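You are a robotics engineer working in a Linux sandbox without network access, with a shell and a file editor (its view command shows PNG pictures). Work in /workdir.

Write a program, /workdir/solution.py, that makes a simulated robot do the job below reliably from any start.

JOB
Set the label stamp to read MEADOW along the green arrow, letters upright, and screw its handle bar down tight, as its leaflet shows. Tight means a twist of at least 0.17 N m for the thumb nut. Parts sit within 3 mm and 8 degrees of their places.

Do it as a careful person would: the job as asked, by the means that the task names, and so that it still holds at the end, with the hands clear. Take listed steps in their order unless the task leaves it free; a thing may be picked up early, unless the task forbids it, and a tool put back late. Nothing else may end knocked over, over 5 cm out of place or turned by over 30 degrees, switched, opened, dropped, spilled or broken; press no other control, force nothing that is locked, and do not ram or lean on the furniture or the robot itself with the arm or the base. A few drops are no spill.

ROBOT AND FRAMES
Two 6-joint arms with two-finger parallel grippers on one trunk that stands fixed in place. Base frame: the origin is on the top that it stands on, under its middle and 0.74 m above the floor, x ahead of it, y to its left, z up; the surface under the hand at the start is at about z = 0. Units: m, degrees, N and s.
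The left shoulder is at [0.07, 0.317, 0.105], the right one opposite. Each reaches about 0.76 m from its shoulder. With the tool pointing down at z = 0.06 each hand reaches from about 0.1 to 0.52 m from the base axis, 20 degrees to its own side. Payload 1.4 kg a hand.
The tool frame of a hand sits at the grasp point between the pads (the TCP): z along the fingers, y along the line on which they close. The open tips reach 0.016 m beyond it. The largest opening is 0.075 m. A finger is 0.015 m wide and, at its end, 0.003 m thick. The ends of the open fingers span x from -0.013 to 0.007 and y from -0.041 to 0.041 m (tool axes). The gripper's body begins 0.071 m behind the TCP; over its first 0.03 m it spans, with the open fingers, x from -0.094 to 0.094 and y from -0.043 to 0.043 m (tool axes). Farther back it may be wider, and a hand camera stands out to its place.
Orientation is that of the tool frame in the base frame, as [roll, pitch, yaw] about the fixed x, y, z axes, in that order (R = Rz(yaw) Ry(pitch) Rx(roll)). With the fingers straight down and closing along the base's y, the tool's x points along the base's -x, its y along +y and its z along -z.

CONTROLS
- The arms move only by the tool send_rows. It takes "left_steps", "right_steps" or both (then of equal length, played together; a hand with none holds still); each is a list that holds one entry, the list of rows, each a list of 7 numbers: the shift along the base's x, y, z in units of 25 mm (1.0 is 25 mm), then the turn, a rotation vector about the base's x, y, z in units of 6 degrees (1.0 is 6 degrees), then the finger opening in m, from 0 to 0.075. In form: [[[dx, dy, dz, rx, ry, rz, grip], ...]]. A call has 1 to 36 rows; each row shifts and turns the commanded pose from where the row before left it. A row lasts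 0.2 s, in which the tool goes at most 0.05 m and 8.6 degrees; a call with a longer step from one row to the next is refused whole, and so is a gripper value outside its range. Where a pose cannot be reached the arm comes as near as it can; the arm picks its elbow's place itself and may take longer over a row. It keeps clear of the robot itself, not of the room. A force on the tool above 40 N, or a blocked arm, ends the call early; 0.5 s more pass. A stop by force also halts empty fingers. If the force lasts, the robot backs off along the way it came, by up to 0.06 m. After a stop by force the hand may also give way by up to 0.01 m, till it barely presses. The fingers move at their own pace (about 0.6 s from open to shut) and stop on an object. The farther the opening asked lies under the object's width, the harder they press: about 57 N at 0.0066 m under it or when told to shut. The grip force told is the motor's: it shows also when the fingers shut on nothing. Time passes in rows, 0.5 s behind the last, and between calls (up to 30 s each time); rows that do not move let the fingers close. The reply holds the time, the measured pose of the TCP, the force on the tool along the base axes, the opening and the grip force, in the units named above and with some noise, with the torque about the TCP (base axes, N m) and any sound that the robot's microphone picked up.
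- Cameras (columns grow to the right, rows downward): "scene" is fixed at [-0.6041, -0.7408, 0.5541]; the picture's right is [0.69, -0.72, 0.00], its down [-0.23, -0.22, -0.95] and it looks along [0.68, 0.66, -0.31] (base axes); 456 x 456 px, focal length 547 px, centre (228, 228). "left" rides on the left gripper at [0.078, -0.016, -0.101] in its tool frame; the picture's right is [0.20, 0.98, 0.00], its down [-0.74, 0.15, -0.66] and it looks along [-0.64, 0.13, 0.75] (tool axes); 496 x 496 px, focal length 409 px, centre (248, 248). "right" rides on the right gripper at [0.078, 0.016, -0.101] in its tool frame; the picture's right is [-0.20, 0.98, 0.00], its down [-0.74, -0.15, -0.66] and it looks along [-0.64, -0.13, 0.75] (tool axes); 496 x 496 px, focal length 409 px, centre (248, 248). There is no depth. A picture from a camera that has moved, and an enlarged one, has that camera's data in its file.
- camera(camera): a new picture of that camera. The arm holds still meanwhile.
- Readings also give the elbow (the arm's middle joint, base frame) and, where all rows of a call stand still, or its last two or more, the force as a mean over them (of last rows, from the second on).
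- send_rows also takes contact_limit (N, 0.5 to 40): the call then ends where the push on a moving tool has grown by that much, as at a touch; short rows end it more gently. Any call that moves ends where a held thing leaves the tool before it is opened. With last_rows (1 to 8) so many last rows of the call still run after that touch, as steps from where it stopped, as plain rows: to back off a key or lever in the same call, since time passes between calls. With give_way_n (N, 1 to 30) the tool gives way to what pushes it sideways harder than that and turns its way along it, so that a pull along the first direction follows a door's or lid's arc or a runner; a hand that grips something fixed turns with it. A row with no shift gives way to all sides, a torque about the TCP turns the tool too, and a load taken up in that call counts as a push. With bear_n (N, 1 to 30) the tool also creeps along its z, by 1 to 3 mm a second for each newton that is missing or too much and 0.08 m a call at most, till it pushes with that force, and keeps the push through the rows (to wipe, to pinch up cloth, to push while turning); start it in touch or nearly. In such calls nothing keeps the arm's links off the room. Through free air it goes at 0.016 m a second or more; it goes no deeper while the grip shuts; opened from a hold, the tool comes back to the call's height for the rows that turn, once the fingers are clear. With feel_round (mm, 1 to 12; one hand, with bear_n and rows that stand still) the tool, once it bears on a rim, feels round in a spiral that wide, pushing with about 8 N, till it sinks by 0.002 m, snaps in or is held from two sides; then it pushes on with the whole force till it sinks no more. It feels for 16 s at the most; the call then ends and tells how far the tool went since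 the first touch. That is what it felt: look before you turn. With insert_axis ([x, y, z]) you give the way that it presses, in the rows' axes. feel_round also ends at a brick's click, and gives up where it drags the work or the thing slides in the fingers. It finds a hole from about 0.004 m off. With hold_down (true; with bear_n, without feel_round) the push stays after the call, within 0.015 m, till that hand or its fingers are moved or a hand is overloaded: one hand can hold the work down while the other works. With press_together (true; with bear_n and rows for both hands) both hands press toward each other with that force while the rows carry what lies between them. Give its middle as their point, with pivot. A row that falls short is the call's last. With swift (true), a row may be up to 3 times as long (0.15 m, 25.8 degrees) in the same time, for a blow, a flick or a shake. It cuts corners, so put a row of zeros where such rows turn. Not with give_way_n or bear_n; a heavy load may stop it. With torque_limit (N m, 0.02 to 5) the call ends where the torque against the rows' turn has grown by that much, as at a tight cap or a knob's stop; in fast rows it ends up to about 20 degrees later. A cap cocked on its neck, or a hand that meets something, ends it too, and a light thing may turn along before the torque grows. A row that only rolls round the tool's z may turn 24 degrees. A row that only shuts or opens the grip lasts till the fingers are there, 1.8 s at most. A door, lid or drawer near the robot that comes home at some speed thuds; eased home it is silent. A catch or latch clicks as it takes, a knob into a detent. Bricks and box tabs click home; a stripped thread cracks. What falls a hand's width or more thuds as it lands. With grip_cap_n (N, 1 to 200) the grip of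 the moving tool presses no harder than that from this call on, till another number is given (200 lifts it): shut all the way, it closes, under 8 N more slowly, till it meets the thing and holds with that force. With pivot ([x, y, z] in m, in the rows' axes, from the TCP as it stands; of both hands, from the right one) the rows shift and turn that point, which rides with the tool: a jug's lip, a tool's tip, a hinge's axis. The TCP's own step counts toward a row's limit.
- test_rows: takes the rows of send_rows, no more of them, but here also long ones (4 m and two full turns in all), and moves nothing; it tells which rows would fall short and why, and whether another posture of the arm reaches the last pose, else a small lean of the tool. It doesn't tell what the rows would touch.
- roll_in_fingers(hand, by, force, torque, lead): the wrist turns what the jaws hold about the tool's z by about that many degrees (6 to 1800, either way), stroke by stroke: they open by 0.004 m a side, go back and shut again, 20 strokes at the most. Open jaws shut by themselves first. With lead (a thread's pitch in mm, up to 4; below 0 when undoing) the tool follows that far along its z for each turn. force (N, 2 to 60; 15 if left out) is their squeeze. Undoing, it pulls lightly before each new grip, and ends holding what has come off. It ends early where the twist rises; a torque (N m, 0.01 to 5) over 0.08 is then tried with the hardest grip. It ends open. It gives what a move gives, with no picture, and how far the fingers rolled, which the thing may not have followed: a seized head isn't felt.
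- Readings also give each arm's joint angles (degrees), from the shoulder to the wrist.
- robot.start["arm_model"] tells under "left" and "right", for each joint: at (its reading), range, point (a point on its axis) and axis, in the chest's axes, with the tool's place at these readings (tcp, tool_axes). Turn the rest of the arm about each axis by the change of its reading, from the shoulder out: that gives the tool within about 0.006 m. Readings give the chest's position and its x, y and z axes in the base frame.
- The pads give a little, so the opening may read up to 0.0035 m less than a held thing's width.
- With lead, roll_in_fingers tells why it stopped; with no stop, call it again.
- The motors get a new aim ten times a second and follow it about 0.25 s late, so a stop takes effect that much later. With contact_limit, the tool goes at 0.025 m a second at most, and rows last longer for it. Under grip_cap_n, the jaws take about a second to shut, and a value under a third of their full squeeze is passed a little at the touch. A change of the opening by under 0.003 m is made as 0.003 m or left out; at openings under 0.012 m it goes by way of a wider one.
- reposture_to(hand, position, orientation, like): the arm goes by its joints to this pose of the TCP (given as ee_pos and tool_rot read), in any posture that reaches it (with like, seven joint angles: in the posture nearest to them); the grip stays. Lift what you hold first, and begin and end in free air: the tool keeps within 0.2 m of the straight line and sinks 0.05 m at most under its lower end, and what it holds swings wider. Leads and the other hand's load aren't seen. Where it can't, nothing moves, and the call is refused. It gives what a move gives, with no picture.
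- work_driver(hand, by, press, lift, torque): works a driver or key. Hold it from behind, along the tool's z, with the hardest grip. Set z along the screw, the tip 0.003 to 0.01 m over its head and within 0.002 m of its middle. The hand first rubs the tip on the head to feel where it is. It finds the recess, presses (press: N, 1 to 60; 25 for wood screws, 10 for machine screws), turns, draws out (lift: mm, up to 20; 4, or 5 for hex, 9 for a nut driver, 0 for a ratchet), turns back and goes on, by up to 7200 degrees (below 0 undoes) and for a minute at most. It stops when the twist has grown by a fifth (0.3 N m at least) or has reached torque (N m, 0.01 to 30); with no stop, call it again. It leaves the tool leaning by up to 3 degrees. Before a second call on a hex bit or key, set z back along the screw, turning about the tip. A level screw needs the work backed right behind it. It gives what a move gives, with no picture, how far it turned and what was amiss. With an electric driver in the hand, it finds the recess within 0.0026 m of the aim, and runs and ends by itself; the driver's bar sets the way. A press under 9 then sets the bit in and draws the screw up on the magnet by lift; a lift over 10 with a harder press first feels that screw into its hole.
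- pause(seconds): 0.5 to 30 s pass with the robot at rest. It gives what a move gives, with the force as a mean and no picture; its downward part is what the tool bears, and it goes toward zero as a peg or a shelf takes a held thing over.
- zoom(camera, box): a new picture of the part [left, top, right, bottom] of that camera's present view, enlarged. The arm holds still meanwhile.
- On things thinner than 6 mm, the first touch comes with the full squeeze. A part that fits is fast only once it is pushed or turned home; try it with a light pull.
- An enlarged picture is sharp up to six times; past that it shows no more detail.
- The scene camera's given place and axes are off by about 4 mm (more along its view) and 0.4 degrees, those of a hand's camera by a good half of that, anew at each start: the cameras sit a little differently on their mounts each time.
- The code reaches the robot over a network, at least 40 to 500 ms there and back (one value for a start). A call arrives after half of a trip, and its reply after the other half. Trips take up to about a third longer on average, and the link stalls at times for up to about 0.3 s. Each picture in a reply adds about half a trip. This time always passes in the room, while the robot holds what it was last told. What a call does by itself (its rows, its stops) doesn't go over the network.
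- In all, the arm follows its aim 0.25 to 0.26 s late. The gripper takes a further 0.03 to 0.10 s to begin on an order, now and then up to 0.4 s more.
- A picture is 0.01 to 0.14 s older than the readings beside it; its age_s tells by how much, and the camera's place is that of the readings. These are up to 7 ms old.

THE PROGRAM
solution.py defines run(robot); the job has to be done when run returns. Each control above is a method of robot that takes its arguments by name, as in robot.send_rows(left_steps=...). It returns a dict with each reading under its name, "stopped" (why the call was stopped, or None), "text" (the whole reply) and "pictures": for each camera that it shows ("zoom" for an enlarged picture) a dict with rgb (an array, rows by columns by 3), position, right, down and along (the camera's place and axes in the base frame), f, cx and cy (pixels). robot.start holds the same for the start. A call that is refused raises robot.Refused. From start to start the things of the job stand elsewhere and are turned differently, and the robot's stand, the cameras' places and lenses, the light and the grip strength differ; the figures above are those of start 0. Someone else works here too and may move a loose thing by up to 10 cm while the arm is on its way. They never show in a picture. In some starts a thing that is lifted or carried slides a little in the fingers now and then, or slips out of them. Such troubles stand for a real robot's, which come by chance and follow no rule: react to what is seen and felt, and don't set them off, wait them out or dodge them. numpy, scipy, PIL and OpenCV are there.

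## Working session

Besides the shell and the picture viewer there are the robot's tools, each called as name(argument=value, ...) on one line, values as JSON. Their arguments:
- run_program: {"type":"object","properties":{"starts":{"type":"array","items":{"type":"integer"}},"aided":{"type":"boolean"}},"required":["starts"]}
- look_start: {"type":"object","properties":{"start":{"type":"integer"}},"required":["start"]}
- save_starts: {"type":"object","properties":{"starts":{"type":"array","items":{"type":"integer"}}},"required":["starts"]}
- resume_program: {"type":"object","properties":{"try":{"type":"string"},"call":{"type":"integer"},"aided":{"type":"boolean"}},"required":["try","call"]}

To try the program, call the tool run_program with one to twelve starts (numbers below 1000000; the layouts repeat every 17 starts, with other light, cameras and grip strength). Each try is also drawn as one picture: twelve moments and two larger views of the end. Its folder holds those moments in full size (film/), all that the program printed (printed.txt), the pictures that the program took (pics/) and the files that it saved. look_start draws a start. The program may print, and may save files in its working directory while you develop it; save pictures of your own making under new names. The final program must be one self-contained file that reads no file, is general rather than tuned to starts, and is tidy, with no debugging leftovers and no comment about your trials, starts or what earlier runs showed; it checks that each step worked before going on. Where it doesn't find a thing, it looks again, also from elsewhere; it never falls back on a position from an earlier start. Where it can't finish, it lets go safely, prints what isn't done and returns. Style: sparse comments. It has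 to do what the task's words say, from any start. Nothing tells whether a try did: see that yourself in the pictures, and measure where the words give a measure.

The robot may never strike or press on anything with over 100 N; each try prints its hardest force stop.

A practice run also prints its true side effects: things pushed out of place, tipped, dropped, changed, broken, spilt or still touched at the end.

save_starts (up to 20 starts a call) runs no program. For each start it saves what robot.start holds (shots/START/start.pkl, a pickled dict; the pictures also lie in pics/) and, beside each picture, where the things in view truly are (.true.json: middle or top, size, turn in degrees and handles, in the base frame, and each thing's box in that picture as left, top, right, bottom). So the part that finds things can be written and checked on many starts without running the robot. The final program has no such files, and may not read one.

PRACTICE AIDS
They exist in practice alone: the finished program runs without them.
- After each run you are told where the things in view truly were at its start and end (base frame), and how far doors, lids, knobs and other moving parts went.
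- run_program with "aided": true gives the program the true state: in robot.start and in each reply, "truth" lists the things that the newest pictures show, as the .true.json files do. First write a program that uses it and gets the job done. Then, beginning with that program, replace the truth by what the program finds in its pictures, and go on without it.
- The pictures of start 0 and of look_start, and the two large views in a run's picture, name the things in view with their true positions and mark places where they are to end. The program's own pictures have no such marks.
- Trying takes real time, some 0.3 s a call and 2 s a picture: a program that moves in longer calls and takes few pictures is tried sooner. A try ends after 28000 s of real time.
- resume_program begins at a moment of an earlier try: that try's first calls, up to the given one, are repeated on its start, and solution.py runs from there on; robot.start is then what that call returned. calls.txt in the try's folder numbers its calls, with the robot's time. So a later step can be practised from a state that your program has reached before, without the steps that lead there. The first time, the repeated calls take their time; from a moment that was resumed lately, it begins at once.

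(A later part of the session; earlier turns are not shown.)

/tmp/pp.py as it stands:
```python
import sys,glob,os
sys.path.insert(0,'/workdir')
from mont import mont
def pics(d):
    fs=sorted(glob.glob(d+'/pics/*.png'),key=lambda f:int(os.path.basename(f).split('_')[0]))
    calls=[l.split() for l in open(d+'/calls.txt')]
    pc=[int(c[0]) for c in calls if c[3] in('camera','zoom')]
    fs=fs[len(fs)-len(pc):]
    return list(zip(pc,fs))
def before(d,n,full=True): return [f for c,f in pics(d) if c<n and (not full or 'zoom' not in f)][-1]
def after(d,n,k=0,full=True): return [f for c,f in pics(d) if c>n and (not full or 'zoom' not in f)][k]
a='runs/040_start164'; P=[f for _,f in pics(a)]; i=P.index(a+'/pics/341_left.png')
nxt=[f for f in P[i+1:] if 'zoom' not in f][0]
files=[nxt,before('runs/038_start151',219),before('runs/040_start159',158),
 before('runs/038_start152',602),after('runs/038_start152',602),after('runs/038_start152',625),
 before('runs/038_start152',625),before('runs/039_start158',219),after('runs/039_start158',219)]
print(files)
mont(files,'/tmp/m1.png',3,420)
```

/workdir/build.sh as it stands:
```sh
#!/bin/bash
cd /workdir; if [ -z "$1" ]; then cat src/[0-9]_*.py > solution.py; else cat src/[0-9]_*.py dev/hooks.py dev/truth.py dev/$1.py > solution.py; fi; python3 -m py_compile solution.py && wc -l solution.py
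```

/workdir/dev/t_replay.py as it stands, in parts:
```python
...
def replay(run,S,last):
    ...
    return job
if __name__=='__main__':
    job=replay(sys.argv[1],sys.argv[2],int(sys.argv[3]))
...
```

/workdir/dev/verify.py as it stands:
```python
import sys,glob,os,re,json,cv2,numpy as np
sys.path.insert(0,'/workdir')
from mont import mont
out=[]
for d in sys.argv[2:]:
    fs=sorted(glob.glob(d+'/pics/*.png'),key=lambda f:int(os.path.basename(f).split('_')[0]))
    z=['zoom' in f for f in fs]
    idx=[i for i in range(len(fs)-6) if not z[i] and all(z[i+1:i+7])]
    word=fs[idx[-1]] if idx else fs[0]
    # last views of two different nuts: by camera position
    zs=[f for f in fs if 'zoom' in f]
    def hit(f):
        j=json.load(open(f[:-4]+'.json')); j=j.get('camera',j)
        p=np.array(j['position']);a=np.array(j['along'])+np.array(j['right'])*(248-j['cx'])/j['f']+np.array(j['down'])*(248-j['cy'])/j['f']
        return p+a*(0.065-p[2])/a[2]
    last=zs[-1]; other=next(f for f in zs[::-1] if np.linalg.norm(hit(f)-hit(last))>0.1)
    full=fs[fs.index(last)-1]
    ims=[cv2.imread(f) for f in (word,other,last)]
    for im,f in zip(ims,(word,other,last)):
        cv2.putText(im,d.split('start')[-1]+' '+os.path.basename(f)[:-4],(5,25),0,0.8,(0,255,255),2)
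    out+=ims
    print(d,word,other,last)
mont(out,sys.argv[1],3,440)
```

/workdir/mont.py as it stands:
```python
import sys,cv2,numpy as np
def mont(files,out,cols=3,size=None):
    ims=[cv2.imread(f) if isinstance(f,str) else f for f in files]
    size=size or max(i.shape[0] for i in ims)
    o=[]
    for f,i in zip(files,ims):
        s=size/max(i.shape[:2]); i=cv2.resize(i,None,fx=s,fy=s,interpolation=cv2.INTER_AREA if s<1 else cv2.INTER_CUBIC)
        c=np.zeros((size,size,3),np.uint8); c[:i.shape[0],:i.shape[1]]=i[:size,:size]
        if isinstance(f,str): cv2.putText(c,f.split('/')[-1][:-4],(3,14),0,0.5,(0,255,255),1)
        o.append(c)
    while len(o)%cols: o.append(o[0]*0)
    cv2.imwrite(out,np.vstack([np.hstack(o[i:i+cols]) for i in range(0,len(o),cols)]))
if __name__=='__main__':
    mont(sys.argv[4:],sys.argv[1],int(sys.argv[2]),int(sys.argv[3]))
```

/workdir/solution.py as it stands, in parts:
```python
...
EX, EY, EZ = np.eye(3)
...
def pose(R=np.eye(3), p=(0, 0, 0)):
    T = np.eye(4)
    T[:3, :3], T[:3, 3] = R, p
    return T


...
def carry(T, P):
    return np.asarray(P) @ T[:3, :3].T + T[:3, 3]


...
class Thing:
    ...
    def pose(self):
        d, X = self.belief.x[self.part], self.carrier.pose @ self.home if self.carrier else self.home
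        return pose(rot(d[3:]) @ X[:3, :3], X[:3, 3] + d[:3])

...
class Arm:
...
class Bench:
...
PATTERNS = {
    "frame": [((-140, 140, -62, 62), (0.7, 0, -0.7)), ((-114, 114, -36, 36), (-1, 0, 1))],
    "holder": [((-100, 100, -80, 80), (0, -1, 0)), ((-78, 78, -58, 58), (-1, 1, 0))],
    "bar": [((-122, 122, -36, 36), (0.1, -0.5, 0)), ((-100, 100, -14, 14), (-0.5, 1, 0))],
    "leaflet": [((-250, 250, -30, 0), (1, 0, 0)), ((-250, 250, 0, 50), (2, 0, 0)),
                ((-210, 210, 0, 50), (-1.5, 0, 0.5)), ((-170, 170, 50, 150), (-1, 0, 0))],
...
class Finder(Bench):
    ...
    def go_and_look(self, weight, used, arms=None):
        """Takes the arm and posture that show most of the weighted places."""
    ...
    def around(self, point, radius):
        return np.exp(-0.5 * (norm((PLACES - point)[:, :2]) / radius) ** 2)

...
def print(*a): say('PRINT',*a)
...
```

```bash
cd /workdir && cat > /tmp/t_fb.py <<'EOF'
src=open('/workdir/dev/t_replay.py').read().split("if __name__")[0]
exec(src)
PATTERNS['leaflet']=PATTERNS['leaflet'][:3]
import io,contextlib
with contextlib.redirect_stdout(io.StringIO()): job=replay('042_start169',169,100)
print('phantom at',job.leaflet.pose[:2,3].round(2))
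Arm.take_aim=lambda s:None; Bench.open_way=lambda *a:True; Bench.park=lambda *a:None
Arm.follow=lambda s,way,*a,**k:print('goes to',way[-1].round())
used=set(); job.go_and_look(job.around(carry(job.frame.pose,-0.08*EX),0.06),used,[job.active]); print('lookouts tried',len(used))
EOF
python3 /tmp/t_fb.py; ./build.sh; awk 'length>120' solution.py; cp -r src /tmp/src_045; md5sum solution.py
```

```text
phantom at [0.4  0.16]
goes to [  -0.   31.  -42.   -5.    8. -105.]
lookouts tried 20
1962 solution.py
da03db23074b85c35a2d8f19eba3b199  solution.py
```

run_program(starts=[176,177,178,179,180,181], aided=false)

```text
start 176: the program ran to its end; ended at 1278 s after 721 calls; force stops 0; side effects: none; picture: runs/045_start176/film.png
truly, at the start (base frame, m): letter block middle [0.109, -0.066, 0.017], turned -3.0 degrees; letter block middle [0.207, -0.165, 0.017], turned -139.0 degrees; letter block middle [0.435, -0.297, 0.017], turned -108.0 degrees; letter block middle [0.271, -0.098, 0.017], turned -180.0 degrees; letter block middle [0.464, -0.142, 0.017], turned 165.0 degrees; handle bar middle [0.189, -0.445, 0.032], turned 147.0 degrees; thumb nut middle [0.232, -0.256, 0.007], turned 146.0 degrees; thumb nut middle [0.31, -0.293, 0.007], turned 140.0 degrees; stamp frame middle [0.352, -0.14, 0.044], turned -90.0 degrees; letter holder middle [0.337, 0.105, 0.009], turned -90.0 degrees; stamp leaflet middle [0.629, -0.182, 0.133], turned -90.0 degrees; plant feed carton middle [0.392, 0.665, 0.01], turned -82.0 degrees; coir tablet middle [0.317, 0.67, 0.01], turned -90.0 degrees; charcoal carton middle [0.237, 0.665, 0.01], turned -96.0 degrees
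truly, at the end (base frame, m): letter block middle [0.352, -0.128, 0.028], turned -90.0 degrees; letter block middle [0.352, -0.151, 0.028], turned -90.0 degrees; letter block middle [0.352, -0.172, 0.028], turned -90.0 degrees; letter block middle [0.352, -0.195, 0.028], turned -90.0 degrees; handle bar middle [0.352, -0.14, 0.077], turned -90.0 degrees; thumb nut middle [0.353, -0.055, 0.064], turned 2.0 degrees; thumb nut middle [0.351, -0.225, 0.064], turned 96.0 degrees; charcoal carton middle [0.237, 0.665, 0.01], turned -96.0 degrees; stamp frame middle [0.352, -0.14, 0.044], turned -90.0 degrees; toy lantern middle [0.242, -0.711, 0.049], turned -90.0 degrees; letter holder middle [0.337, 0.105, 0.009], turned -90.0 degrees; toadstool stem middle [0.242, -0.753, 0.033], turned -90.0 degrees; toadstool cap middle [0.332, -0.74, 0.01], turned -90.0 degrees; peg holder middle [0.242, -0.795, 0.01], turned -90.0 degrees
Done: the stamp reads MEADOW and both thumb nuts are tight.

start 177: the program ran to its end; ended at 1402 s after 708 calls; force stops 0; side effects: none; picture: runs/045_start177/film.png
truly, at the start (base frame, m): letter block middle [0.445, -0.011, 0.017], turned 63.0 degrees; letter block middle [0.276, -0.081, 0.017], turned -127.0 degrees; letter block middle [0.366, 0.279, 0.017], turned 11.0 degrees; letter block middle [0.203, 0.071, 0.017], turned 158.0 degrees; letter block middle [0.163, -0.069, 0.017], turned 23.0 degrees; handle bar middle [0.196, -0.2, 0.032], turned -19.0 degrees; thumb nut middle [0.432, -0.184, 0.007], turned -36.0 degrees; thumb nut middle [0.366, -0.358, 0.007], turned -108.0 degrees; letter holder middle [0.337, 0.155, 0.009], turned -90.0 degrees; stamp frame middle [0.352, -0.09, 0.044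], turned -90.0 degrees; stamp leaflet middle [0.608, -0.058, 0.133], turned -80.0 degrees; plant feed carton middle [0.392, 0.715, 0.01], turned -82.0 degrees; coir tablet middle [0.317, 0.72, 0.01], turned -90.0 degrees
truly, at the end (base frame, m): letter block middle [0.353, -0.034, 0.028], turned -90.0 degrees; letter block middle [0.353, -0.057, 0.028], turned -90.0 degrees; letter block middle [0.352, -0.078, 0.028], turned -90.0 degrees; letter block middle [0.352, -0.1, 0.028], turned -90.0 degrees; letter block middle [0.352, -0.123, 0.028], turned -90.0 degrees; letter block middle [0.352, -0.144, 0.028], turned -90.0 degrees; handle bar middle [0.352, -0.09, 0.077], turned -90.0 degrees; thumb nut middle [0.353, -0.005, 0.064], turned -40.0 degrees; thumb nut middle [0.352, -0.175, 0.064], turned -91.0 degrees; toy lantern middle [0.242, -0.661, 0.049], turned -90.0 degrees; letter holder middle [0.337, 0.155, 0.009], turned -90.0 degrees; toadstool stem middle [0.242, -0.703, 0.033], turned -90.0 degrees; toadstool cap middle [0.332, -0.69, 0.01], turned -90.0 degrees; peg holder middle [0.242, -0.745, 0.01], turned -90.0 degrees; stamp frame middle [0.352, -0.09, 0.044], turned -90.0 degrees; plant feed carton middle [0.392, 0.715, 0.01], turned -82.0 degrees
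Done: the stamp reads MEADOW and both thumb nuts are tight.

start 178: the program ran to its end; ended at 1351 s after 807 calls; force stops 0; side effects: none; picture: runs/045_start178/film.png
truly, at the start (base frame, m): letter block middle [0.173, -0.029, 0.017], turned -71.0 degrees; letter block middle [0.395, 0.147, 0.017], turned 164.0 degrees; letter block middle [0.397, 0.069, 0.017], turned 77.0 degrees; letter block middle [0.146, 0.286, 0.017], turned -30.0 degrees; letter block middle [0.173, 0.073, 0.017], turned -130.0 degrees; letter block middle [0.205, 0.386, 0.017], turned 82.0 degrees; handle bar middle [0.119, 0.044, 0.032], turned 89.0 degrees; thumb nut middle [0.368, -0.214, 0.007], turned 152.0 degrees; thumb nut middle [0.264, -0.329, 0.007], turned 130.0 degrees; letter holder middle [0.287, 0.255, 0.009], turned -90.0 degrees; stamp leaflet middle [0.562, 0.064, 0.133], turned -88.0 degrees; stamp frame middle [0.302, 0.01, 0.044], turned -90.0 degrees
truly, at the end (base frame, m): letter block middle [0.302, 0.066, 0.028], turned -90.0 degrees; letter block middle [0.302, 0.044, 0.028], turned -90.0 degrees; letter block middle [0.302, 0.022, 0.028], turned -90.0 degrees; letter block middle [0.302, 0.0, 0.028], turned -90.0 degrees; letter block middle [0.302, -0.044, 0.028], turned -90.0 degrees; handle bar middle [0.302, 0.011, 0.077], turned 90.0 degrees; thumb nut middle [0.301, -0.075, 0.064], turned 149.0 degrees; thumb nut middle [0.303, 0.095, 0.064], turned 130.0 degrees; toy lantern middle [0.192, -0.561, 0.049], turned -90.0 degrees; toadstool stem middle [0.192, -0.603, 0.033], turned -90.0 degrees; letter holder middle [0.287, 0.255, 0.009], turned -90.0 degrees; toadstool stem middle [0.192, -0.645, 0.033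], turned -90.0 degrees; toadstool cap middle [0.282, -0.59, 0.01], turned -90.0 degrees; peg holder middle [0.192, -0.645, 0.01], turned -90.0 degrees; toadstool cap middle [0.327, -0.65, 0.01], turned -90.0 degrees; toadstool cap middle [0.287, -0.715, 0.01], turned -90.0 degrees
Done: the stamp reads MEADOW and both thumb nuts are tight.

start 179: the program ran to its end; ended at 1572 s after 928 calls; force stops 0; side effects: none; picture: runs/045_start179/film.png
truly, at the start (base frame, m): letter block middle [0.39, 0.292, 0.017], turned 2.0 degrees; letter block middle [0.172, 0.006, 0.017], turned 19.0 degrees; letter block middle [0.256, 0.269, 0.017], turned 72.0 degrees; letter block middle [0.232, 0.084, 0.017], turned 14.0 degrees; letter block middle [0.323, 0.303, 0.017], turned 169.0 degrees; letter block middle [0.426, -0.082, 0.017], turned 163.0 degrees; handle bar middle [0.379, -0.48, 0.032], turned 143.0 degrees; thumb nut middle [0.234, -0.255, 0.007], turned 152.0 degrees; letter holder middle [0.337, 0.155, 0.009], turned -90.0 degrees; stamp frame middle [0.352, -0.09, 0.044], turned -90.0 degrees; stamp leaflet middle [0.567, 0.002, 0.133], turned -88.0 degrees; toy lantern middle [0.242, -0.661, 0.049], turned -90.0 degrees; toadstool cap middle [0.332, -0.69, 0.01], turned -90.0 degrees; plant feed carton middle [0.392, 0.715, 0.01], turned -82.0 degrees; toadstool stem middle [0.242, -0.703, 0.033], turned -90.0 degrees
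truly, at the end (base frame, m): letter block middle [0.352, -0.056, 0.028], turned -90.0 degrees; letter block middle [0.352, -0.101, 0.028], turned -90.0 degrees; letter block middle [0.352, -0.122, 0.028], turned -90.0 degrees; letter block middle [0.352, -0.144, 0.028], turned -90.0 degrees; handle bar middle [0.352, -0.09, 0.077], turned 90.0 degrees; thumb nut middle [0.352, -0.175, 0.064], turned -149.0 degrees; thumb nut middle [0.352, -0.005, 0.064], turned 37.0 degrees; toy lantern middle [0.242, -0.661, 0.049], turned -90.0 degrees; letter holder middle [0.337, 0.155, 0.009], turned -90.0 degrees; toadstool stem middle [0.242, -0.703, 0.033], turned -90.0 degrees; moss tin middle [0.157, 0.715, 0.01], turned -70.0 degrees; toadstool cap middle [0.332, -0.69, 0.01], turned -90.0 degrees; toadstool stem middle [0.242, -0.745, 0.033], turned -90.0 degrees; peg holder middle [0.242, -0.745, 0.01], turned -90.0 degrees; stamp frame middle [0.352, -0.09, 0.044], turned -90.0 degrees; chimney pot middle [0.242, -0.787, 0.027], turned -90.0 degrees
Setback: the handle bar has slid in the fingers
Done: the stamp reads MEADOW and both thumb nuts are tight.

start 180: the program ran to its end; ended at 1891 s after 1331 calls; force stops 0; side effects: none; picture: runs/045_start180/film.png
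truly, at the start (base frame, m): letter block middle [0.469, 0.242, 0.017], turned -24.0 degrees; letter block middle [0.281, -0.007, 0.017], turned 39.0 degrees; letter block middle [0.469, -0.09, 0.017], turned -147.0 degrees; letter block middle [0.264, -0.093, 0.017], turned -79.0 degrees; letter block middle [0.162, 0.138, 0.017], turned -73.0 degrees; letter block middle [0.547, 0.24, 0.017], turned -11.0 degrees; handle bar middle [0.394, -0.308, 0.032], turned -15.0 degrees; thumb nut middle [0.145, -0.129, 0.007], turned 177.0 degrees; letter holder middle [0.337, 0.205, 0.009], turned -90.0 degrees; stamp frame middle [0.352, -0.04, 0.044], turned -90.0 degrees; stamp leaflet middle [0.612, -0.011, 0.133], turned -87.0 degrees
truly, at the end (base frame, m): letter block middle [0.352, 0.016, 0.028], turned -90.0 degrees; letter block middle [0.352, -0.006, 0.028], turned -90.0 degrees; letter block middle [0.352, -0.029, 0.028], turned -90.0 degrees; letter block middle [0.352, -0.05, 0.028], turned -90.0 degrees; letter block middle [0.352, -0.072, 0.028], turned -90.0 degrees; letter block middle [0.352, -0.095, 0.028], turned -90.0 degrees; handle bar middle [0.352, -0.04, 0.077], turned -91.0 degrees; thumb nut middle [0.353, 0.045, 0.064], turned -86.0 degrees; thumb nut middle [0.352, -0.125, 0.064], turned 159.0 degrees; toy lantern middle [0.242, -0.611, 0.049], turned -90.0 degrees; toadstool stem middle [0.242, -0.653, 0.033], turned -90.0 degrees; letter holder middle [0.337, 0.205, 0.009], turned -90.0 degrees; toadstool stem middle [0.242, -0.695, 0.033], turned -90.0 degrees; toadstool cap middle [0.332, -0.64, 0.01], turned -90.0 degrees; peg holder middle [0.242, -0.695, 0.01], turned -90.0 degrees; toadstool cap middle [0.377, -0.7, 0.01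], turned -90.0 degrees
Setback: the letter M has slid in the fingers
Setback: the letter O is not where it was
Setback: found no good grasp of the letter O
Setback: found no good grasp of the letter O
Setback: found no good grasp of the letter O
Setback: found no good grasp of the letter O
Setback: found no good grasp of the letter O
Setback: found no good grasp of the letter O
Done: the stamp reads MEADOW and both thumb nuts are tight.

start 181: the program ran to its end; ended at 1378 s after 825 calls; force stops 0; side effects: none; picture: runs/045_start181/film.png
truly, at the start (base frame, m): letter block middle [0.136, 0.234, 0.017], turned 4.0 degrees; letter block middle [0.492, 0.084, 0.017], turned -109.0 degrees; letter block middle [0.458, 0.25, 0.017], turned 3.0 degrees; letter block middle [0.435, 0.43, 0.017], turned -5.0 degrees; letter block middle [0.254, 0.138, 0.017], turned 23.0 degrees; handle bar middle [0.223, -0.195, 0.032], turned -19.0 degrees; thumb nut middle [0.452, -0.027, 0.007], turned 178.0 degrees; thumb nut middle [0.379, -0.114, 0.007], turned -32.0 degrees; letter holder middle [0.337, 0.305, 0.009], turned -90.0 degrees; stamp frame middle [0.352, 0.06, 0.044], turned -90.0 degrees; toy lantern middle [0.242, -0.511, 0.049], turned -90.0 degrees; toadstool cap middle [0.332, -0.54, 0.01], turned -90.0 degrees; toadstool stem middle [0.242, -0.553, 0.033], turned -90.0 degrees; toadstool cap middle [0.377, -0.6, 0.01], turned -90.0 degrees; toadstool stem middle [0.242, -0.595, 0.033], turned -90.0 degrees; peg holder middle [0.242, -0.595, 0.01], turned -90.0 degrees
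truly, at the end (base frame, m): letter block middle [0.352, 0.116, 0.028], turned -90.0 degrees; letter block middle [0.352, 0.094, 0.028], turned -90.0 degrees; letter block middle [0.352, 0.072, 0.028], turned -90.0 degrees; letter block middle [0.352, 0.05, 0.028], turned -90.0 degrees; letter block middle [0.352, 0.006, 0.028], turned -90.0 degrees; handle bar middle [0.352, 0.061, 0.077], turned -91.0 degrees; thumb nut middle [0.353, 0.145, 0.064], turned 170.0 degrees; thumb nut middle [0.352, -0.025, 0.064], turned -54.0 degrees; toy lantern middle [0.242, -0.511, 0.049], turned -90.0 degrees; toadstool stem middle [0.242, -0.553, 0.033], turned -90.0 degrees; toadstool stem middle [0.242, -0.595, 0.033], turned -90.0 degrees; letter holder middle [0.337, 0.305, 0.009], turned -90.0 degrees; peg holder middle [0.242, -0.595, 0.01], turned -90.0 degrees; chimney pot middle [0.242, -0.637, 0.027], turned -90.0 degrees; toadstool stem middle [0.242, -0.679, 0.033], turned -90.0 degrees; toadstool cap middle [0.377, -0.6, 0.01], turned -90.0 degrees
Done: the stamp reads MEADOW and both thumb nuts are tight.
```

```bash
cd /workdir && sed -i 's/^mont(out,sys.argv\[1\],3,440)/mont(out,sys.argv[1],6,250)/' dev/verify.py && python3 dev/verify.py /tmp/v1.png runs/045_start1* >/dev/null; grep pause runs/045_start180/calls.txt | tr '\n' ';'; cat > /tmp/pp2.py <<'EOF'
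exec(open('/tmp/pp.py').read().split("a='runs")[0])
d='runs/045_start180'
ps=[int(l.split()[0]) for l in open(d+'/calls.txt') if 'pause' in l][1:8]
files=[]
for n in ps: files+= [before(d,n)]
files+=[after(d,ps[-1],k) for k in range(5)]
mont(files,'/tmp/m1.png',4,300)
EOF
python3 /tmp/pp2.py
```

```text
81 140.3 s pause;238 366.4 s pause;310 409.4 s pause;411 470.9 s pause;493 599.1 s pause;594 660.4 s pause;671 708.5 s pause;774 770.6 s pause;1120 1403.1 s pause;1122 1405.6 s pause;1298 1840.4 s pause;1300 1842.9 s pause;1325 1879.8 s pause;
```

View /tmp/v1.png

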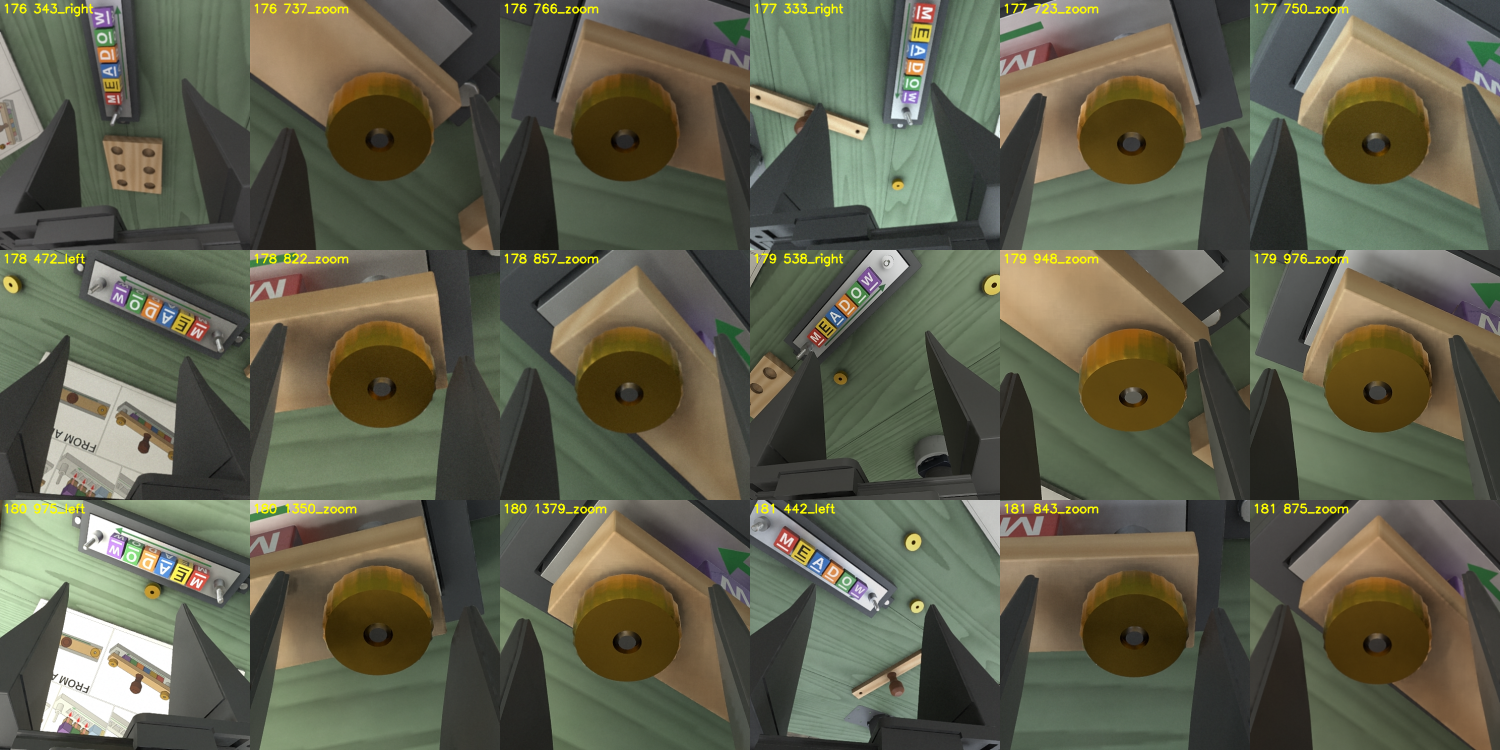

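View /tmp/m1.png

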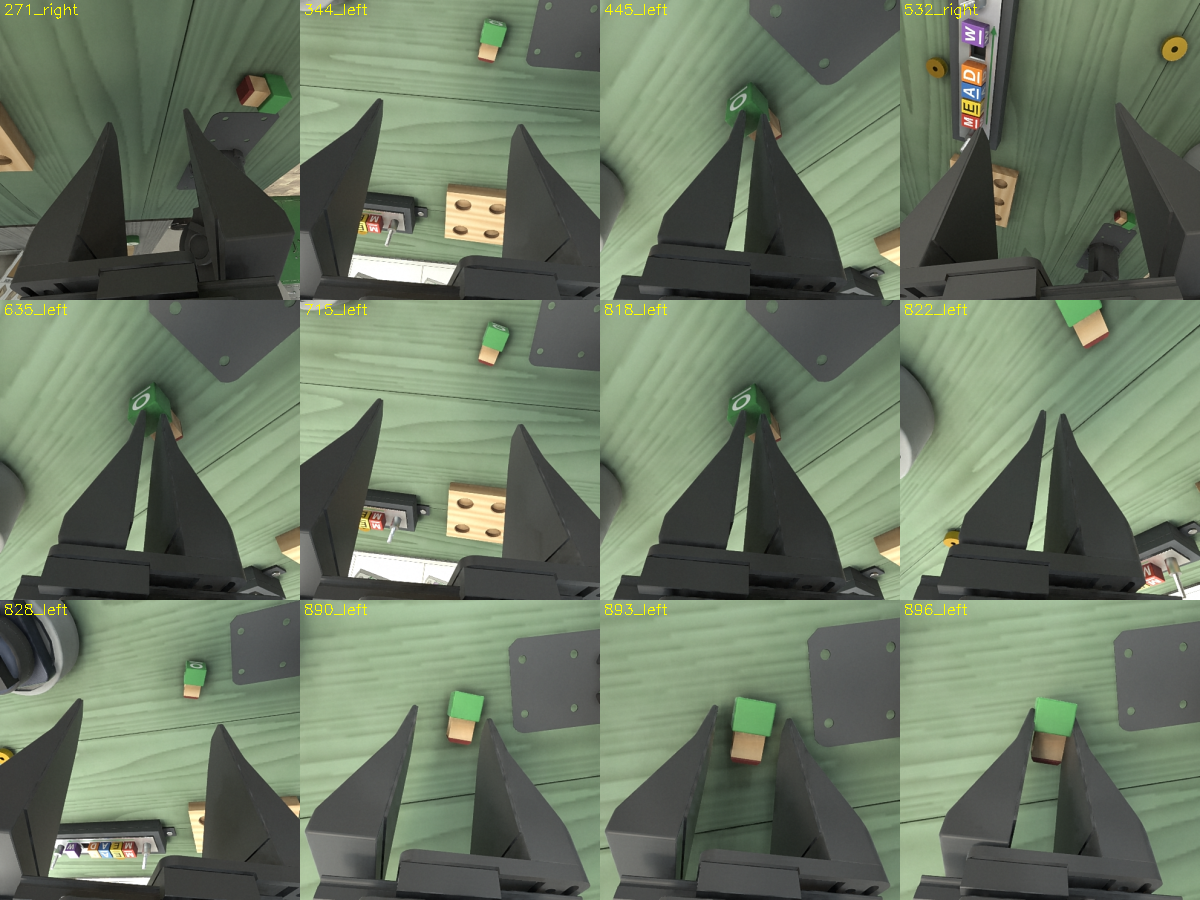

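```bash
cd /workdir && grep -l "drag" dev/*.py; cat dev/x15.py; cat dev/truth.py | head -30; cat > /tmp/pp2.py <<'EOF'
exec(open('/tmp/pp.py').read().split("a='runs")[0])
d='runs/045_start180'
F=[(c,f) for c,f in pics(d) if 'zoom' not in f and 165<c<262]
print([(c,os.path.basename(f)[:-4]) for c,f in F])
mont([f for c,f in F if c<240][-12::2]+[f for c,f in F if c<240][-1:]+[f for c,f in F if c>240][:1],'/tmp/m1.png',4,260)
EOF
python3 /tmp/pp2.py; sed -n 226,240p runs/045_start180/calls.txt | awk '{print $1,$2,$4}' | tr '\n' ';'
```

```text
dev/x11.py
dev/x12.py
NOTE=[]
def _sv(job,r,st):
    T={}
    for e in LOG:
        if e[0]=='call':
            for t in e[4].get('truth') or []: T[(t['name'],tuple(np.round(t['centre'][:2],2)))]=t
    names={'block':'letter block','nut':'thumb nut','bar':'handle bar','frame':'stamp frame','holder':'letter holder'}
    out=[]
    for t in job.things:
        if not t.known: out.append(t.name+' missing'); continue
        if t is job.leaflet: continue
        d=min([norm((np.array(u['centre'])-t.centre)[:2]) for u in T.values() if u['name']==names[t.kind]],default=9)
        if d>0.02: out.append(f'{t.name} off {d/MM:.0f}')
    NOTE.append(f"lookouts {sum('lookout' in l for l in TRACE)} {out}")
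wrap_(Finder,'survey',_sv)
def run(robot):
    robot=Proxy(robot); t0=time.time()
    try: Job(robot).work()
    except Exception: say('CRASH',traceback.format_exc())
    dump()
    builtins.print(*NOTE,f'cpu {time.process_time():.0f}s')
    for l in [l for l in TRACE if 'PRINT' in l or 'CRASH' in l][-8:]: builtins.print(l.replace('PRINT ','').replace('Setback: ','')[:100])
def from_truth(job,T):
    by=lambda n:[t for t in T if t['name']==n]
    P=lambda t,z=0:pose(rz(t['yaw']),[*t['centre'][:2],z])
    job.frame.put(P(by('stamp frame')[0],PLATE_TOP*MM),3*MM,1)
    job.holder.put(P(by('letter holder')[0]),3*MM,1)
    job.leaflet.put(P(by('stamp leaflet')[0])@shift(y=-.0965),3*MM,1)
    job.bar.put(P(by('handle bar')[0]),3*MM,1)
    for b,t in zip(job.blocks,by('letter block')): b.put(P(t),3*MM,1)
    for b,t in zip(job.nuts,by('thumb nut')): b.put(P(t),3*MM,1)
def calib(job):
    for arm in job.arms:
        m=arm.mount; say('mount',arm.find_mount(),g6(gap(m,arm.mount)))
    for arm in job.arms[::-1]:
        job.use(arm)
        az=bearing(job.frame.centre-arm.chain.base); d=norm((job.frame.centre-arm.chain.base)[:2])
        for da,roll,sh in ((0,0,15),(12,-45,20),(-12,45,20)):
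            q=np.array([az+da,sh,-10,-15,0,roll*0.0+(-da*3)]); job.travel(arm,arm.tool(q))
            v=arm.see()
            for t in (job.frame,*job.parts):
                uv=v.project(carry(inv(arm.camera()),t.centre))
                if v.inside(uv,30) and uv[1]<260: job.sight(arm,t,[v] if t.radius>.05 else [job.close_up(arm,v,carry(inv(arm.camera()),t.centre),.06)])
        say(arm.hand,job.belief.x[arm.part][:18])
[(167, '195_right'), (172, '200_right'), (178, '207_right'), (181, '210_right'), (185, '215_right'), (195, '226_left'), (197, '228_left'), (204, '235_left'), (209, '241_left'), (213, '245_left'), (218, '250_left'), (221, '254_left'), (225, '258_left'), (237, '271_right'), (239, '273_right')]
226 345.2 zoom;227 345.7 test_rows;228 346.0 test_rows;229 347.0 reposture_to;230 347.4 test_rows;231 354.4 send_rows;232 354.6 test_rows;233 354.9 test_rows;234 355.9 reposture_to;235 356.2 test_rows;236 364.1 send_rows;237 364.3 camera;238 366.4 pause;239 366.6 camera;240 367.1 zoom;
```

View /tmp/m1.png

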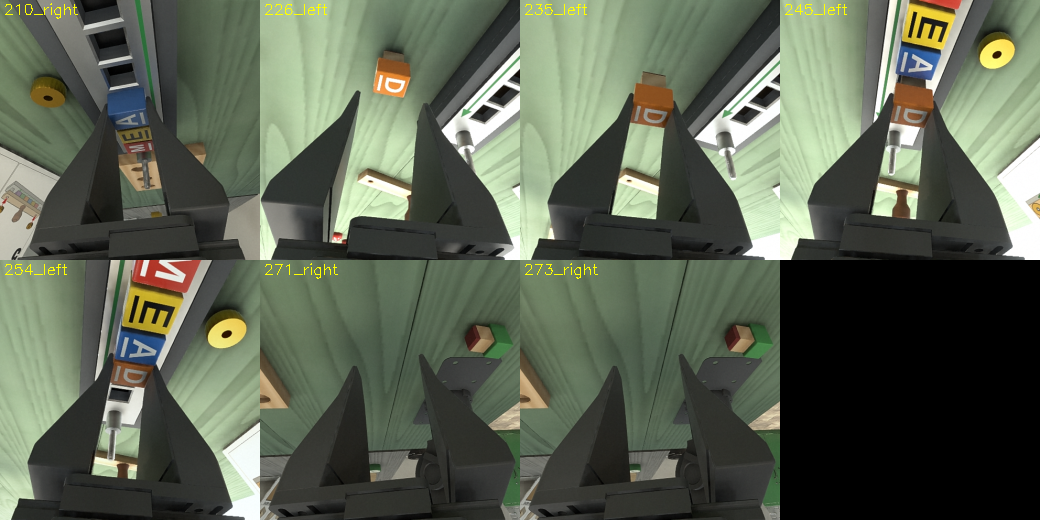

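```bash
cd /workdir && md5sum solution.py && wc -l solution.py src/*.py && diff -r src /tmp/src_045 && echo same && ls runs | tail -12
```

```text
da03db23074b85c35a2d8f19eba3b199  solution.py
  1962 solution.py
   159 src/0_base.py
   210 src/1_vision.py
   153 src/2_models.py
   325 src/3_arm.py
   115 src/4_plan.py
   188 src/5_world.py
   344 src/6_find.py
   468 src/7_job.py
  3924 total
same
044_start169
044_start171
044_start172
044_start173
044_start174
044_start175
045_start176
045_start177
045_start178
045_start179
045_start180
045_start181
```

run_program(starts=[182,183,184,185,186,187])

```text
start 182: the program ran to its end; ended at 1393 s after 716 calls; force stops 0; side effects: none; picture: runs/046_start182/film.png
truly, at the start (base frame, m): letter block middle [0.176, 0.205, 0.017], turned 129.0 degrees; letter block middle [0.263, -0.014, 0.017], turned -140.0 degrees; letter block middle [0.228, -0.129, 0.017], turned 17.0 degrees; letter block middle [0.443, 0.042, 0.017], turned 22.0 degrees; letter block middle [0.228, 0.022, 0.01], turned 21.0 degrees; letter block middle [0.448, -0.097, 0.017], turned 131.0 degrees; handle bar middle [0.463, -0.318, 0.032], turned -103.0 degrees; thumb nut middle [0.33, -0.339, 0.007], turned -121.0 degrees; thumb nut middle [0.275, -0.431, 0.007], turned -32.0 degrees; stamp frame middle [0.352, -0.14, 0.044], turned -90.0 degrees; letter holder middle [0.333, 0.099, 0.009], turned -93.0 degrees; stamp leaflet middle [0.617, -0.17, 0.133], turned -92.0 degrees
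truly, at the end (base frame, m): letter block middle [0.352, -0.086, 0.028], turned -90.0 degrees; letter block middle [0.352, -0.108, 0.028], turned -90.0 degrees; letter block middle [0.352, -0.173, 0.028], turned -90.0 degrees; letter block middle [0.352, -0.196, 0.028], turned -90.0 degrees; handle bar middle [0.352, -0.14, 0.077], turned -90.0 degrees; thumb nut middle [0.353, -0.055, 0.064], turned 82.0 degrees; thumb nut middle [0.351, -0.225, 0.064], turned 1.0 degrees; toy lantern middle [0.242, -0.711, 0.049], turned -90.0 degrees; stamp frame middle [0.352, -0.14, 0.044], turned -90.0 degrees; letter holder middle [0.333, 0.099, 0.009], turned -93.0 degrees; toadstool stem middle [0.242, -0.753, 0.033], turned -90.0 degrees; toadstool cap middle [0.332, -0.74, 0.01], turned -90.0 degrees; peg holder middle [0.242, -0.795, 0.01], turned -90.0 degrees
Setback: the thumb nut 2 is not where it was
Done: the stamp reads MEADOW and both thumb nuts are tight.

start 183: the program ran to its end; ended at 1286 s after 737 calls; force stops 0; side effects: none; picture: runs/046_start183/film.png
truly, at the start (base frame, m): letter block middle [0.436, 0.177, 0.017], turned 23.0 degrees; letter block middle [0.162, 0.075, 0.017], turned 53.0 degrees; letter block middle [0.528, 0.117, 0.017], turned 20.0 degrees; letter block middle [0.421, -0.113, 0.017], turned -14.0 degrees; letter block middle [0.275, 0.034, 0.017], turned -44.0 degrees; letter block middle [0.27, -0.013, 0.017], turned -109.0 degrees; handle bar middle [0.189, -0.49, 0.032], turned 45.0 degrees; thumb nut middle [0.199, -0.351, 0.007], turned -93.0 degrees; letter holder middle [0.337, 0.155, 0.009], turned -90.0 degrees; stamp frame middle [0.352, -0.09, 0.044], turned -90.0 degrees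; stamp leaflet middle [0.631, -0.149, 0.133], turned -86.0 degrees; toy lantern middle [0.242, -0.661, 0.049], turned -90.0 degrees; toadstool cap middle [0.332, -0.69, 0.01], turned -90.0 degrees; plant feed carton middle [0.392, 0.715, 0.01], turned -82.0 degrees; coir tablet middle [0.317, 0.72, 0.01], turned -90.0 degrees
truly, at the end (base frame, m): letter block middle [0.352, -0.035, 0.028], turned -90.0 degrees; letter block middle [0.352, -0.057, 0.028], turned -90.0 degrees; letter block middle [0.352, -0.079, 0.028], turned -90.0 degrees; letter block middle [0.352, -0.101, 0.028], turned -90.0 degrees; letter block middle [0.351, -0.123, 0.028], turned -90.0 degrees; handle bar middle [0.351, -0.09, 0.077], turned 89.0 degrees; thumb nut middle [0.353, -0.005, 0.064], turned -6.0 degrees; toy lantern middle [0.242, -0.661, 0.049], turned -90.0 degrees; letter holder middle [0.337, 0.155, 0.009], turned -90.0 degrees; toadstool stem middle [0.242, -0.703, 0.033], turned -90.0 degrees; moss tin middle [0.157, 0.715, 0.01], turned -70.0 degrees; toadstool cap middle [0.332, -0.69, 0.01], turned -90.0 degrees; toadstool stem middle [0.242, -0.745, 0.033], turned -90.0 degrees; charcoal carton middle [0.237, 0.715, 0.01], turned -96.0 degrees; peg holder middle [0.242, -0.745, 0.01], turned -90.0 degrees; coir tablet middle [0.317, 0.72, 0.01], turned -90.0 degrees
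Done: the stamp reads MEADOW and both thumb nuts are tight.

start 184: the program ran to its end; ended at 1360 s after 803 calls; force stops 0; side effects: none; picture: runs/046_start184/film.png
truly, at the start (base frame, m): letter block middle [0.226, 0.202, 0.017], turned 89.0 degrees; letter block middle [0.354, -0.2, 0.017], turned -38.0 degrees; letter block middle [0.591, -0.209, 0.017], turned -158.0 degrees; letter block middle [0.114, -0.07, 0.017], turned 140.0 degrees; letter block middle [0.249, -0.119, 0.017], turned 145.0 degrees; letter block middle [0.172, -0.134, 0.017], turned 43.0 degrees; handle bar middle [0.439, -0.447, 0.032], turned -75.0 degrees; thumb nut middle [0.505, -0.318, 0.007], turned 120.0 degrees; thumb nut middle [0.558, -0.259, 0.007], turned 177.0 degrees; stamp frame middle [0.419, -0.133, 0.044], turned -45.0 degrees; letter holder middle [0.235, 0.03, 0.009], turned -45.0 degrees; stamp leaflet middle [0.648, 0.007, 0.133], turned -48.0 degrees
truly, at the end (base frame, m): letter block middle [0.38, -0.093, 0.028], turned -45.0 degrees; letter block middle [0.396, -0.109, 0.028], turned -45.0 degrees; letter block middle [0.411, -0.125, 0.028], turned -46.0 degrees; letter block middle [0.427, -0.14, 0.028], turned -45.0 degrees; letter block middle [0.442, -0.156, 0.028], turned -45.0 degrees; letter block middle [0.458, -0.172, 0.028], turned -45.0 degrees; handle bar middle [0.419, -0.133, 0.077], turned -46.0 degrees; thumb nut middle [0.359, -0.072, 0.064], turned -174.0 degrees; thumb nut middle [0.478, -0.193, 0.064], turned 11.0 degrees; stamp frame middle [0.419, -0.133, 0.044], turned -45.0 degrees; charcoal carton middle [-0.232, 0.355, 0.01], turned -51.0 degrees; letter holder middle [0.235, 0.03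, 0.009], turned -45.0 degrees
Setback: the thumb nut 1 is not where it was
Setback: the thumb nut 1 has moved
Done: the stamp reads MEADOW and both thumb nuts are tight.

start 185: the program ran to its end; ended at 1221 s after 710 calls; force stops 0; side effects: none; picture: runs/046_start185/film.png
truly, at the start (base frame, m): letter block middle [0.352, 0.276, 0.017], turned -43.0 degrees; letter block middle [0.523, 0.238, 0.017], turned 61.0 degrees; letter block middle [0.226, 0.281, 0.017], turned 55.0 degrees; letter block middle [0.534, 0.163, 0.017], turned -33.0 degrees; letter block middle [0.304, -0.178, 0.017], turned -169.0 degrees; handle bar middle [0.305, -0.344, 0.032], turned 11.0 degrees; thumb nut middle [0.435, -0.185, 0.007], turned 21.0 degrees; thumb nut middle [0.406, -0.471, 0.007], turned -26.0 degrees; letter holder middle [0.337, 0.155, 0.009], turned -90.0 degrees; stamp frame middle [0.352, -0.09, 0.044], turned -90.0 degrees; stamp leaflet middle [0.64, -0.082, 0.133], turned -91.0 degrees; toadstool cap middle [0.332, -0.69, 0.01], turned -90.0 degrees
truly, at the end (base frame, m): letter block middle [0.352, -0.034, 0.028], turned -90.0 degrees; letter block middle [0.352, -0.079, 0.028], turned -90.0 degrees; letter block middle [0.352, -0.101, 0.028], turned -90.0 degrees; letter block middle [0.352, -0.123, 0.028], turned -90.0 degrees; letter block middle [0.351, -0.145, 0.028], turned -90.0 degrees; handle bar middle [0.352, -0.09, 0.077], turned 90.0 degrees; thumb nut middle [0.351, -0.175, 0.064], turned -171.0 degrees; thumb nut middle [0.353, -0.005, 0.064], turned 35.0 degrees; toy lantern middle [0.242, -0.661, 0.049], turned -90.0 degrees; letter holder middle [0.337, 0.155, 0.009], turned -90.0 degrees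; toadstool stem middle [0.242, -0.703, 0.033], turned -90.0 degrees; toadstool cap middle [0.332, -0.69, 0.01], turned -90.0 degrees; toadstool stem middle [0.242, -0.745, 0.033], turned -90.0 degrees; peg holder middle [0.242, -0.745, 0.01], turned -90.0 degrees; stamp frame middle [0.352, -0.09, 0.044], turned -90.0 degrees; toadstool cap middle [0.377, -0.75, 0.01], turned -90.0 degrees
Done: the stamp reads MEADOW and both thumb nuts are tight.

start 186: the program ran to its end; ended at 1315 s after 775 calls; force stops 0; side effects: none; picture: runs/046_start186/film.png
truly, at the start (base frame, m): letter block middle [0.209, 0.34, 0.017], turned -81.0 degrees; letter block middle [0.441, 0.45, 0.017], turned 98.0 degrees; letter block middle [0.239, -0.017, 0.017], turned -38.0 degrees; letter block middle [0.227, 0.124, 0.017], turned 176.0 degrees; letter block middle [0.437, 0.265, 0.017], turned -37.0 degrees; letter block middle [0.178, 0.021, 0.017], turned -36.0 degrees; handle bar middle [0.312, -0.315, 0.032], turned -27.0 degrees; thumb nut middle [0.162, -0.157, 0.007], turned -23.0 degrees; thumb nut middle [0.428, -0.012, 0.007], turned 152.0 degrees; letter holder middle [0.337, 0.305, 0.009], turned -90.0 degrees; stamp leaflet middle [0.602, 0.158, 0.133], turned -79.0 degrees; stamp frame middle [0.352, 0.06, 0.044], turned -90.0 degrees; toy lantern middle [0.242, -0.511, 0.049], turned -90.0 degrees; toadstool cap middle [0.332, -0.54, 0.01], turned -90.0 degrees; toadstool stem middle [0.242, -0.553, 0.033], turned -90.0 degrees; toadstool cap middle [0.377, -0.6, 0.01], turned -90.0 degrees
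truly, at the end (base frame, m): letter block middle [0.352, 0.115, 0.028], turned -90.0 degrees; letter block middle [0.352, 0.093, 0.028], turned -90.0 degrees; letter block middle [0.352, 0.071, 0.028], turned -90.0 degrees; letter block middle [0.352, 0.049, 0.028], turned -90.0 degrees; handle bar middle [0.352, 0.059, 0.077], turned -90.0 degrees; thumb nut middle [0.352, -0.025, 0.064], turned 60.0 degrees; thumb nut middle [0.353, 0.145, 0.064], turned 140.0 degrees; toy lantern middle [0.242, -0.511, 0.049], turned -90.0 degrees; toadstool stem middle [0.242, -0.553, 0.033], turned -90.0 degrees; toadstool stem middle [0.242, -0.595, 0.033], turned -90.0 degrees; letter holder middle [0.337, 0.305, 0.009], turned -90.0 degrees; peg holder middle [0.242, -0.595, 0.01], turned -90.0 degrees; toadstool cap middle [0.332, -0.54, 0.01], turned -90.0 degrees; chimney pot middle [0.242, -0.637, 0.027], turned -90.0 degrees; toadstool stem middle [0.242, -0.679, 0.033], turned -90.0 degrees; toadstool cap middle [0.377, -0.6, 0.01], turned -90.0 degrees
Done: the stamp reads MEADOW and both thumb nuts are tight.

start 187: the program ran to its end; ended at 1410 s after 732 calls; force stops 0; side effects: none; picture: runs/046_start187/film.png
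truly, at the start (base frame, m): letter block middle [0.273, 0.22, 0.017], turned -10.0 degrees; letter block middle [0.336, 0.51, 0.017], turned 122.0 degrees; letter block middle [0.203, 0.335, 0.017], turned -111.0 degrees; letter block middle [0.458, 0.279, 0.017], turned 119.0 degrees; letter block middle [0.208, 0.159, 0.017], turned -146.0 degrees; letter block middle [0.562, 0.443, 0.017], turned -125.0 degrees; handle bar middle [0.146, -0.076, 0.032], turned 62.0 degrees; thumb nut middle [0.218, 0.096, 0.007], turned -93.0 degrees; toy lantern middle [0.242, -0.411, 0.049], turned -90.0 degrees; toadstool stem middle [0.242, -0.453, 0.033], turned -90.0 degrees; letter holder middle [0.337, 0.405, 0.009], turned -90.0 degrees; peg holder middle [0.242, -0.495, 0.01], turned -90.0 degrees; charcoal carton middle [0.237, 0.965, 0.01], turned -96.0 degrees; moss tin middle [0.157, 0.965, 0.01], turned -70.0 degrees; coir tablet middle [0.317, 0.97, 0.01], turned -90.0 degrees; plant feed carton middle [0.392, 0.965, 0.01], turned -82.0 degrees
truly, at the end (base frame, m): letter block middle [0.352, 0.216, 0.028], turned -90.0 degrees; letter block middle [0.352, 0.194, 0.028], turned -90.0 degrees; letter block middle [0.352, 0.171, 0.028], turned -90.0 degrees; letter block middle [0.352, 0.15, 0.028], turned -90.0 degrees; letter block middle [0.352, 0.127, 0.028], turned -90.0 degrees; letter block middle [0.352, 0.106, 0.028], turned -90.0 degrees; handle bar middle [0.352, 0.161, 0.077], turned 90.0 degrees; thumb nut middle [0.352, 0.245, 0.064], turned -58.0 degrees; thumb nut middle [0.351, 0.075, 0.064], turned 62.0 degrees; toy lantern middle [0.242, -0.411, 0.049], turned -90.0 degrees; toadstool stem middle [0.242, -0.453, 0.033], turned -90.0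 degrees; toadstool stem middle [0.242, -0.495, 0.033], turned -90.0 degrees; peg holder middle [0.242, -0.495, 0.01], turned -90.0 degrees; chimney pot middle [0.242, -0.537, 0.027], turned -90.0 degrees; letter holder middle [0.337, 0.405, 0.009], turned -90.0 degrees; toadstool stem middle [0.242, -0.579, 0.033], turned -90.0 degrees
Done: the stamp reads MEADOW and both thumb nuts are tight.
```

```bash
cd /workdir && python3 dev/verify.py /tmp/v1.png runs/046_start182 runs/046_start183 runs/046_start184 && python3 dev/verify.py /tmp/v2.png runs/046_start185 runs/046_start186 runs/046_start187
```

```text
runs/046_start182 runs/046_start182/pics/368_right.png runs/046_start182/pics/734_zoom.png runs/046_start182/pics/763_zoom.png
runs/046_start183 runs/046_start183/pics/373_right.png runs/046_start183/pics/749_zoom.png runs/046_start183/pics/782_zoom.png
runs/046_start184 runs/046_start184/pics/376_right.png runs/046_start184/pics/822_zoom.png runs/046_start184/pics/851_zoom.png
runs/046_start185 runs/046_start185/pics/354_right.png runs/046_start185/pics/722_zoom.png runs/046_start185/pics/758_zoom.png
runs/046_start186 runs/046_start186/pics/411_left.png runs/046_start186/pics/787_zoom.png runs/046_start186/pics/823_zoom.png
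runs/046_start187 runs/046_start187/pics/399_left.png runs/046_start187/pics/748_zoom.png runs/046_start187/pics/778_zoom.png
```

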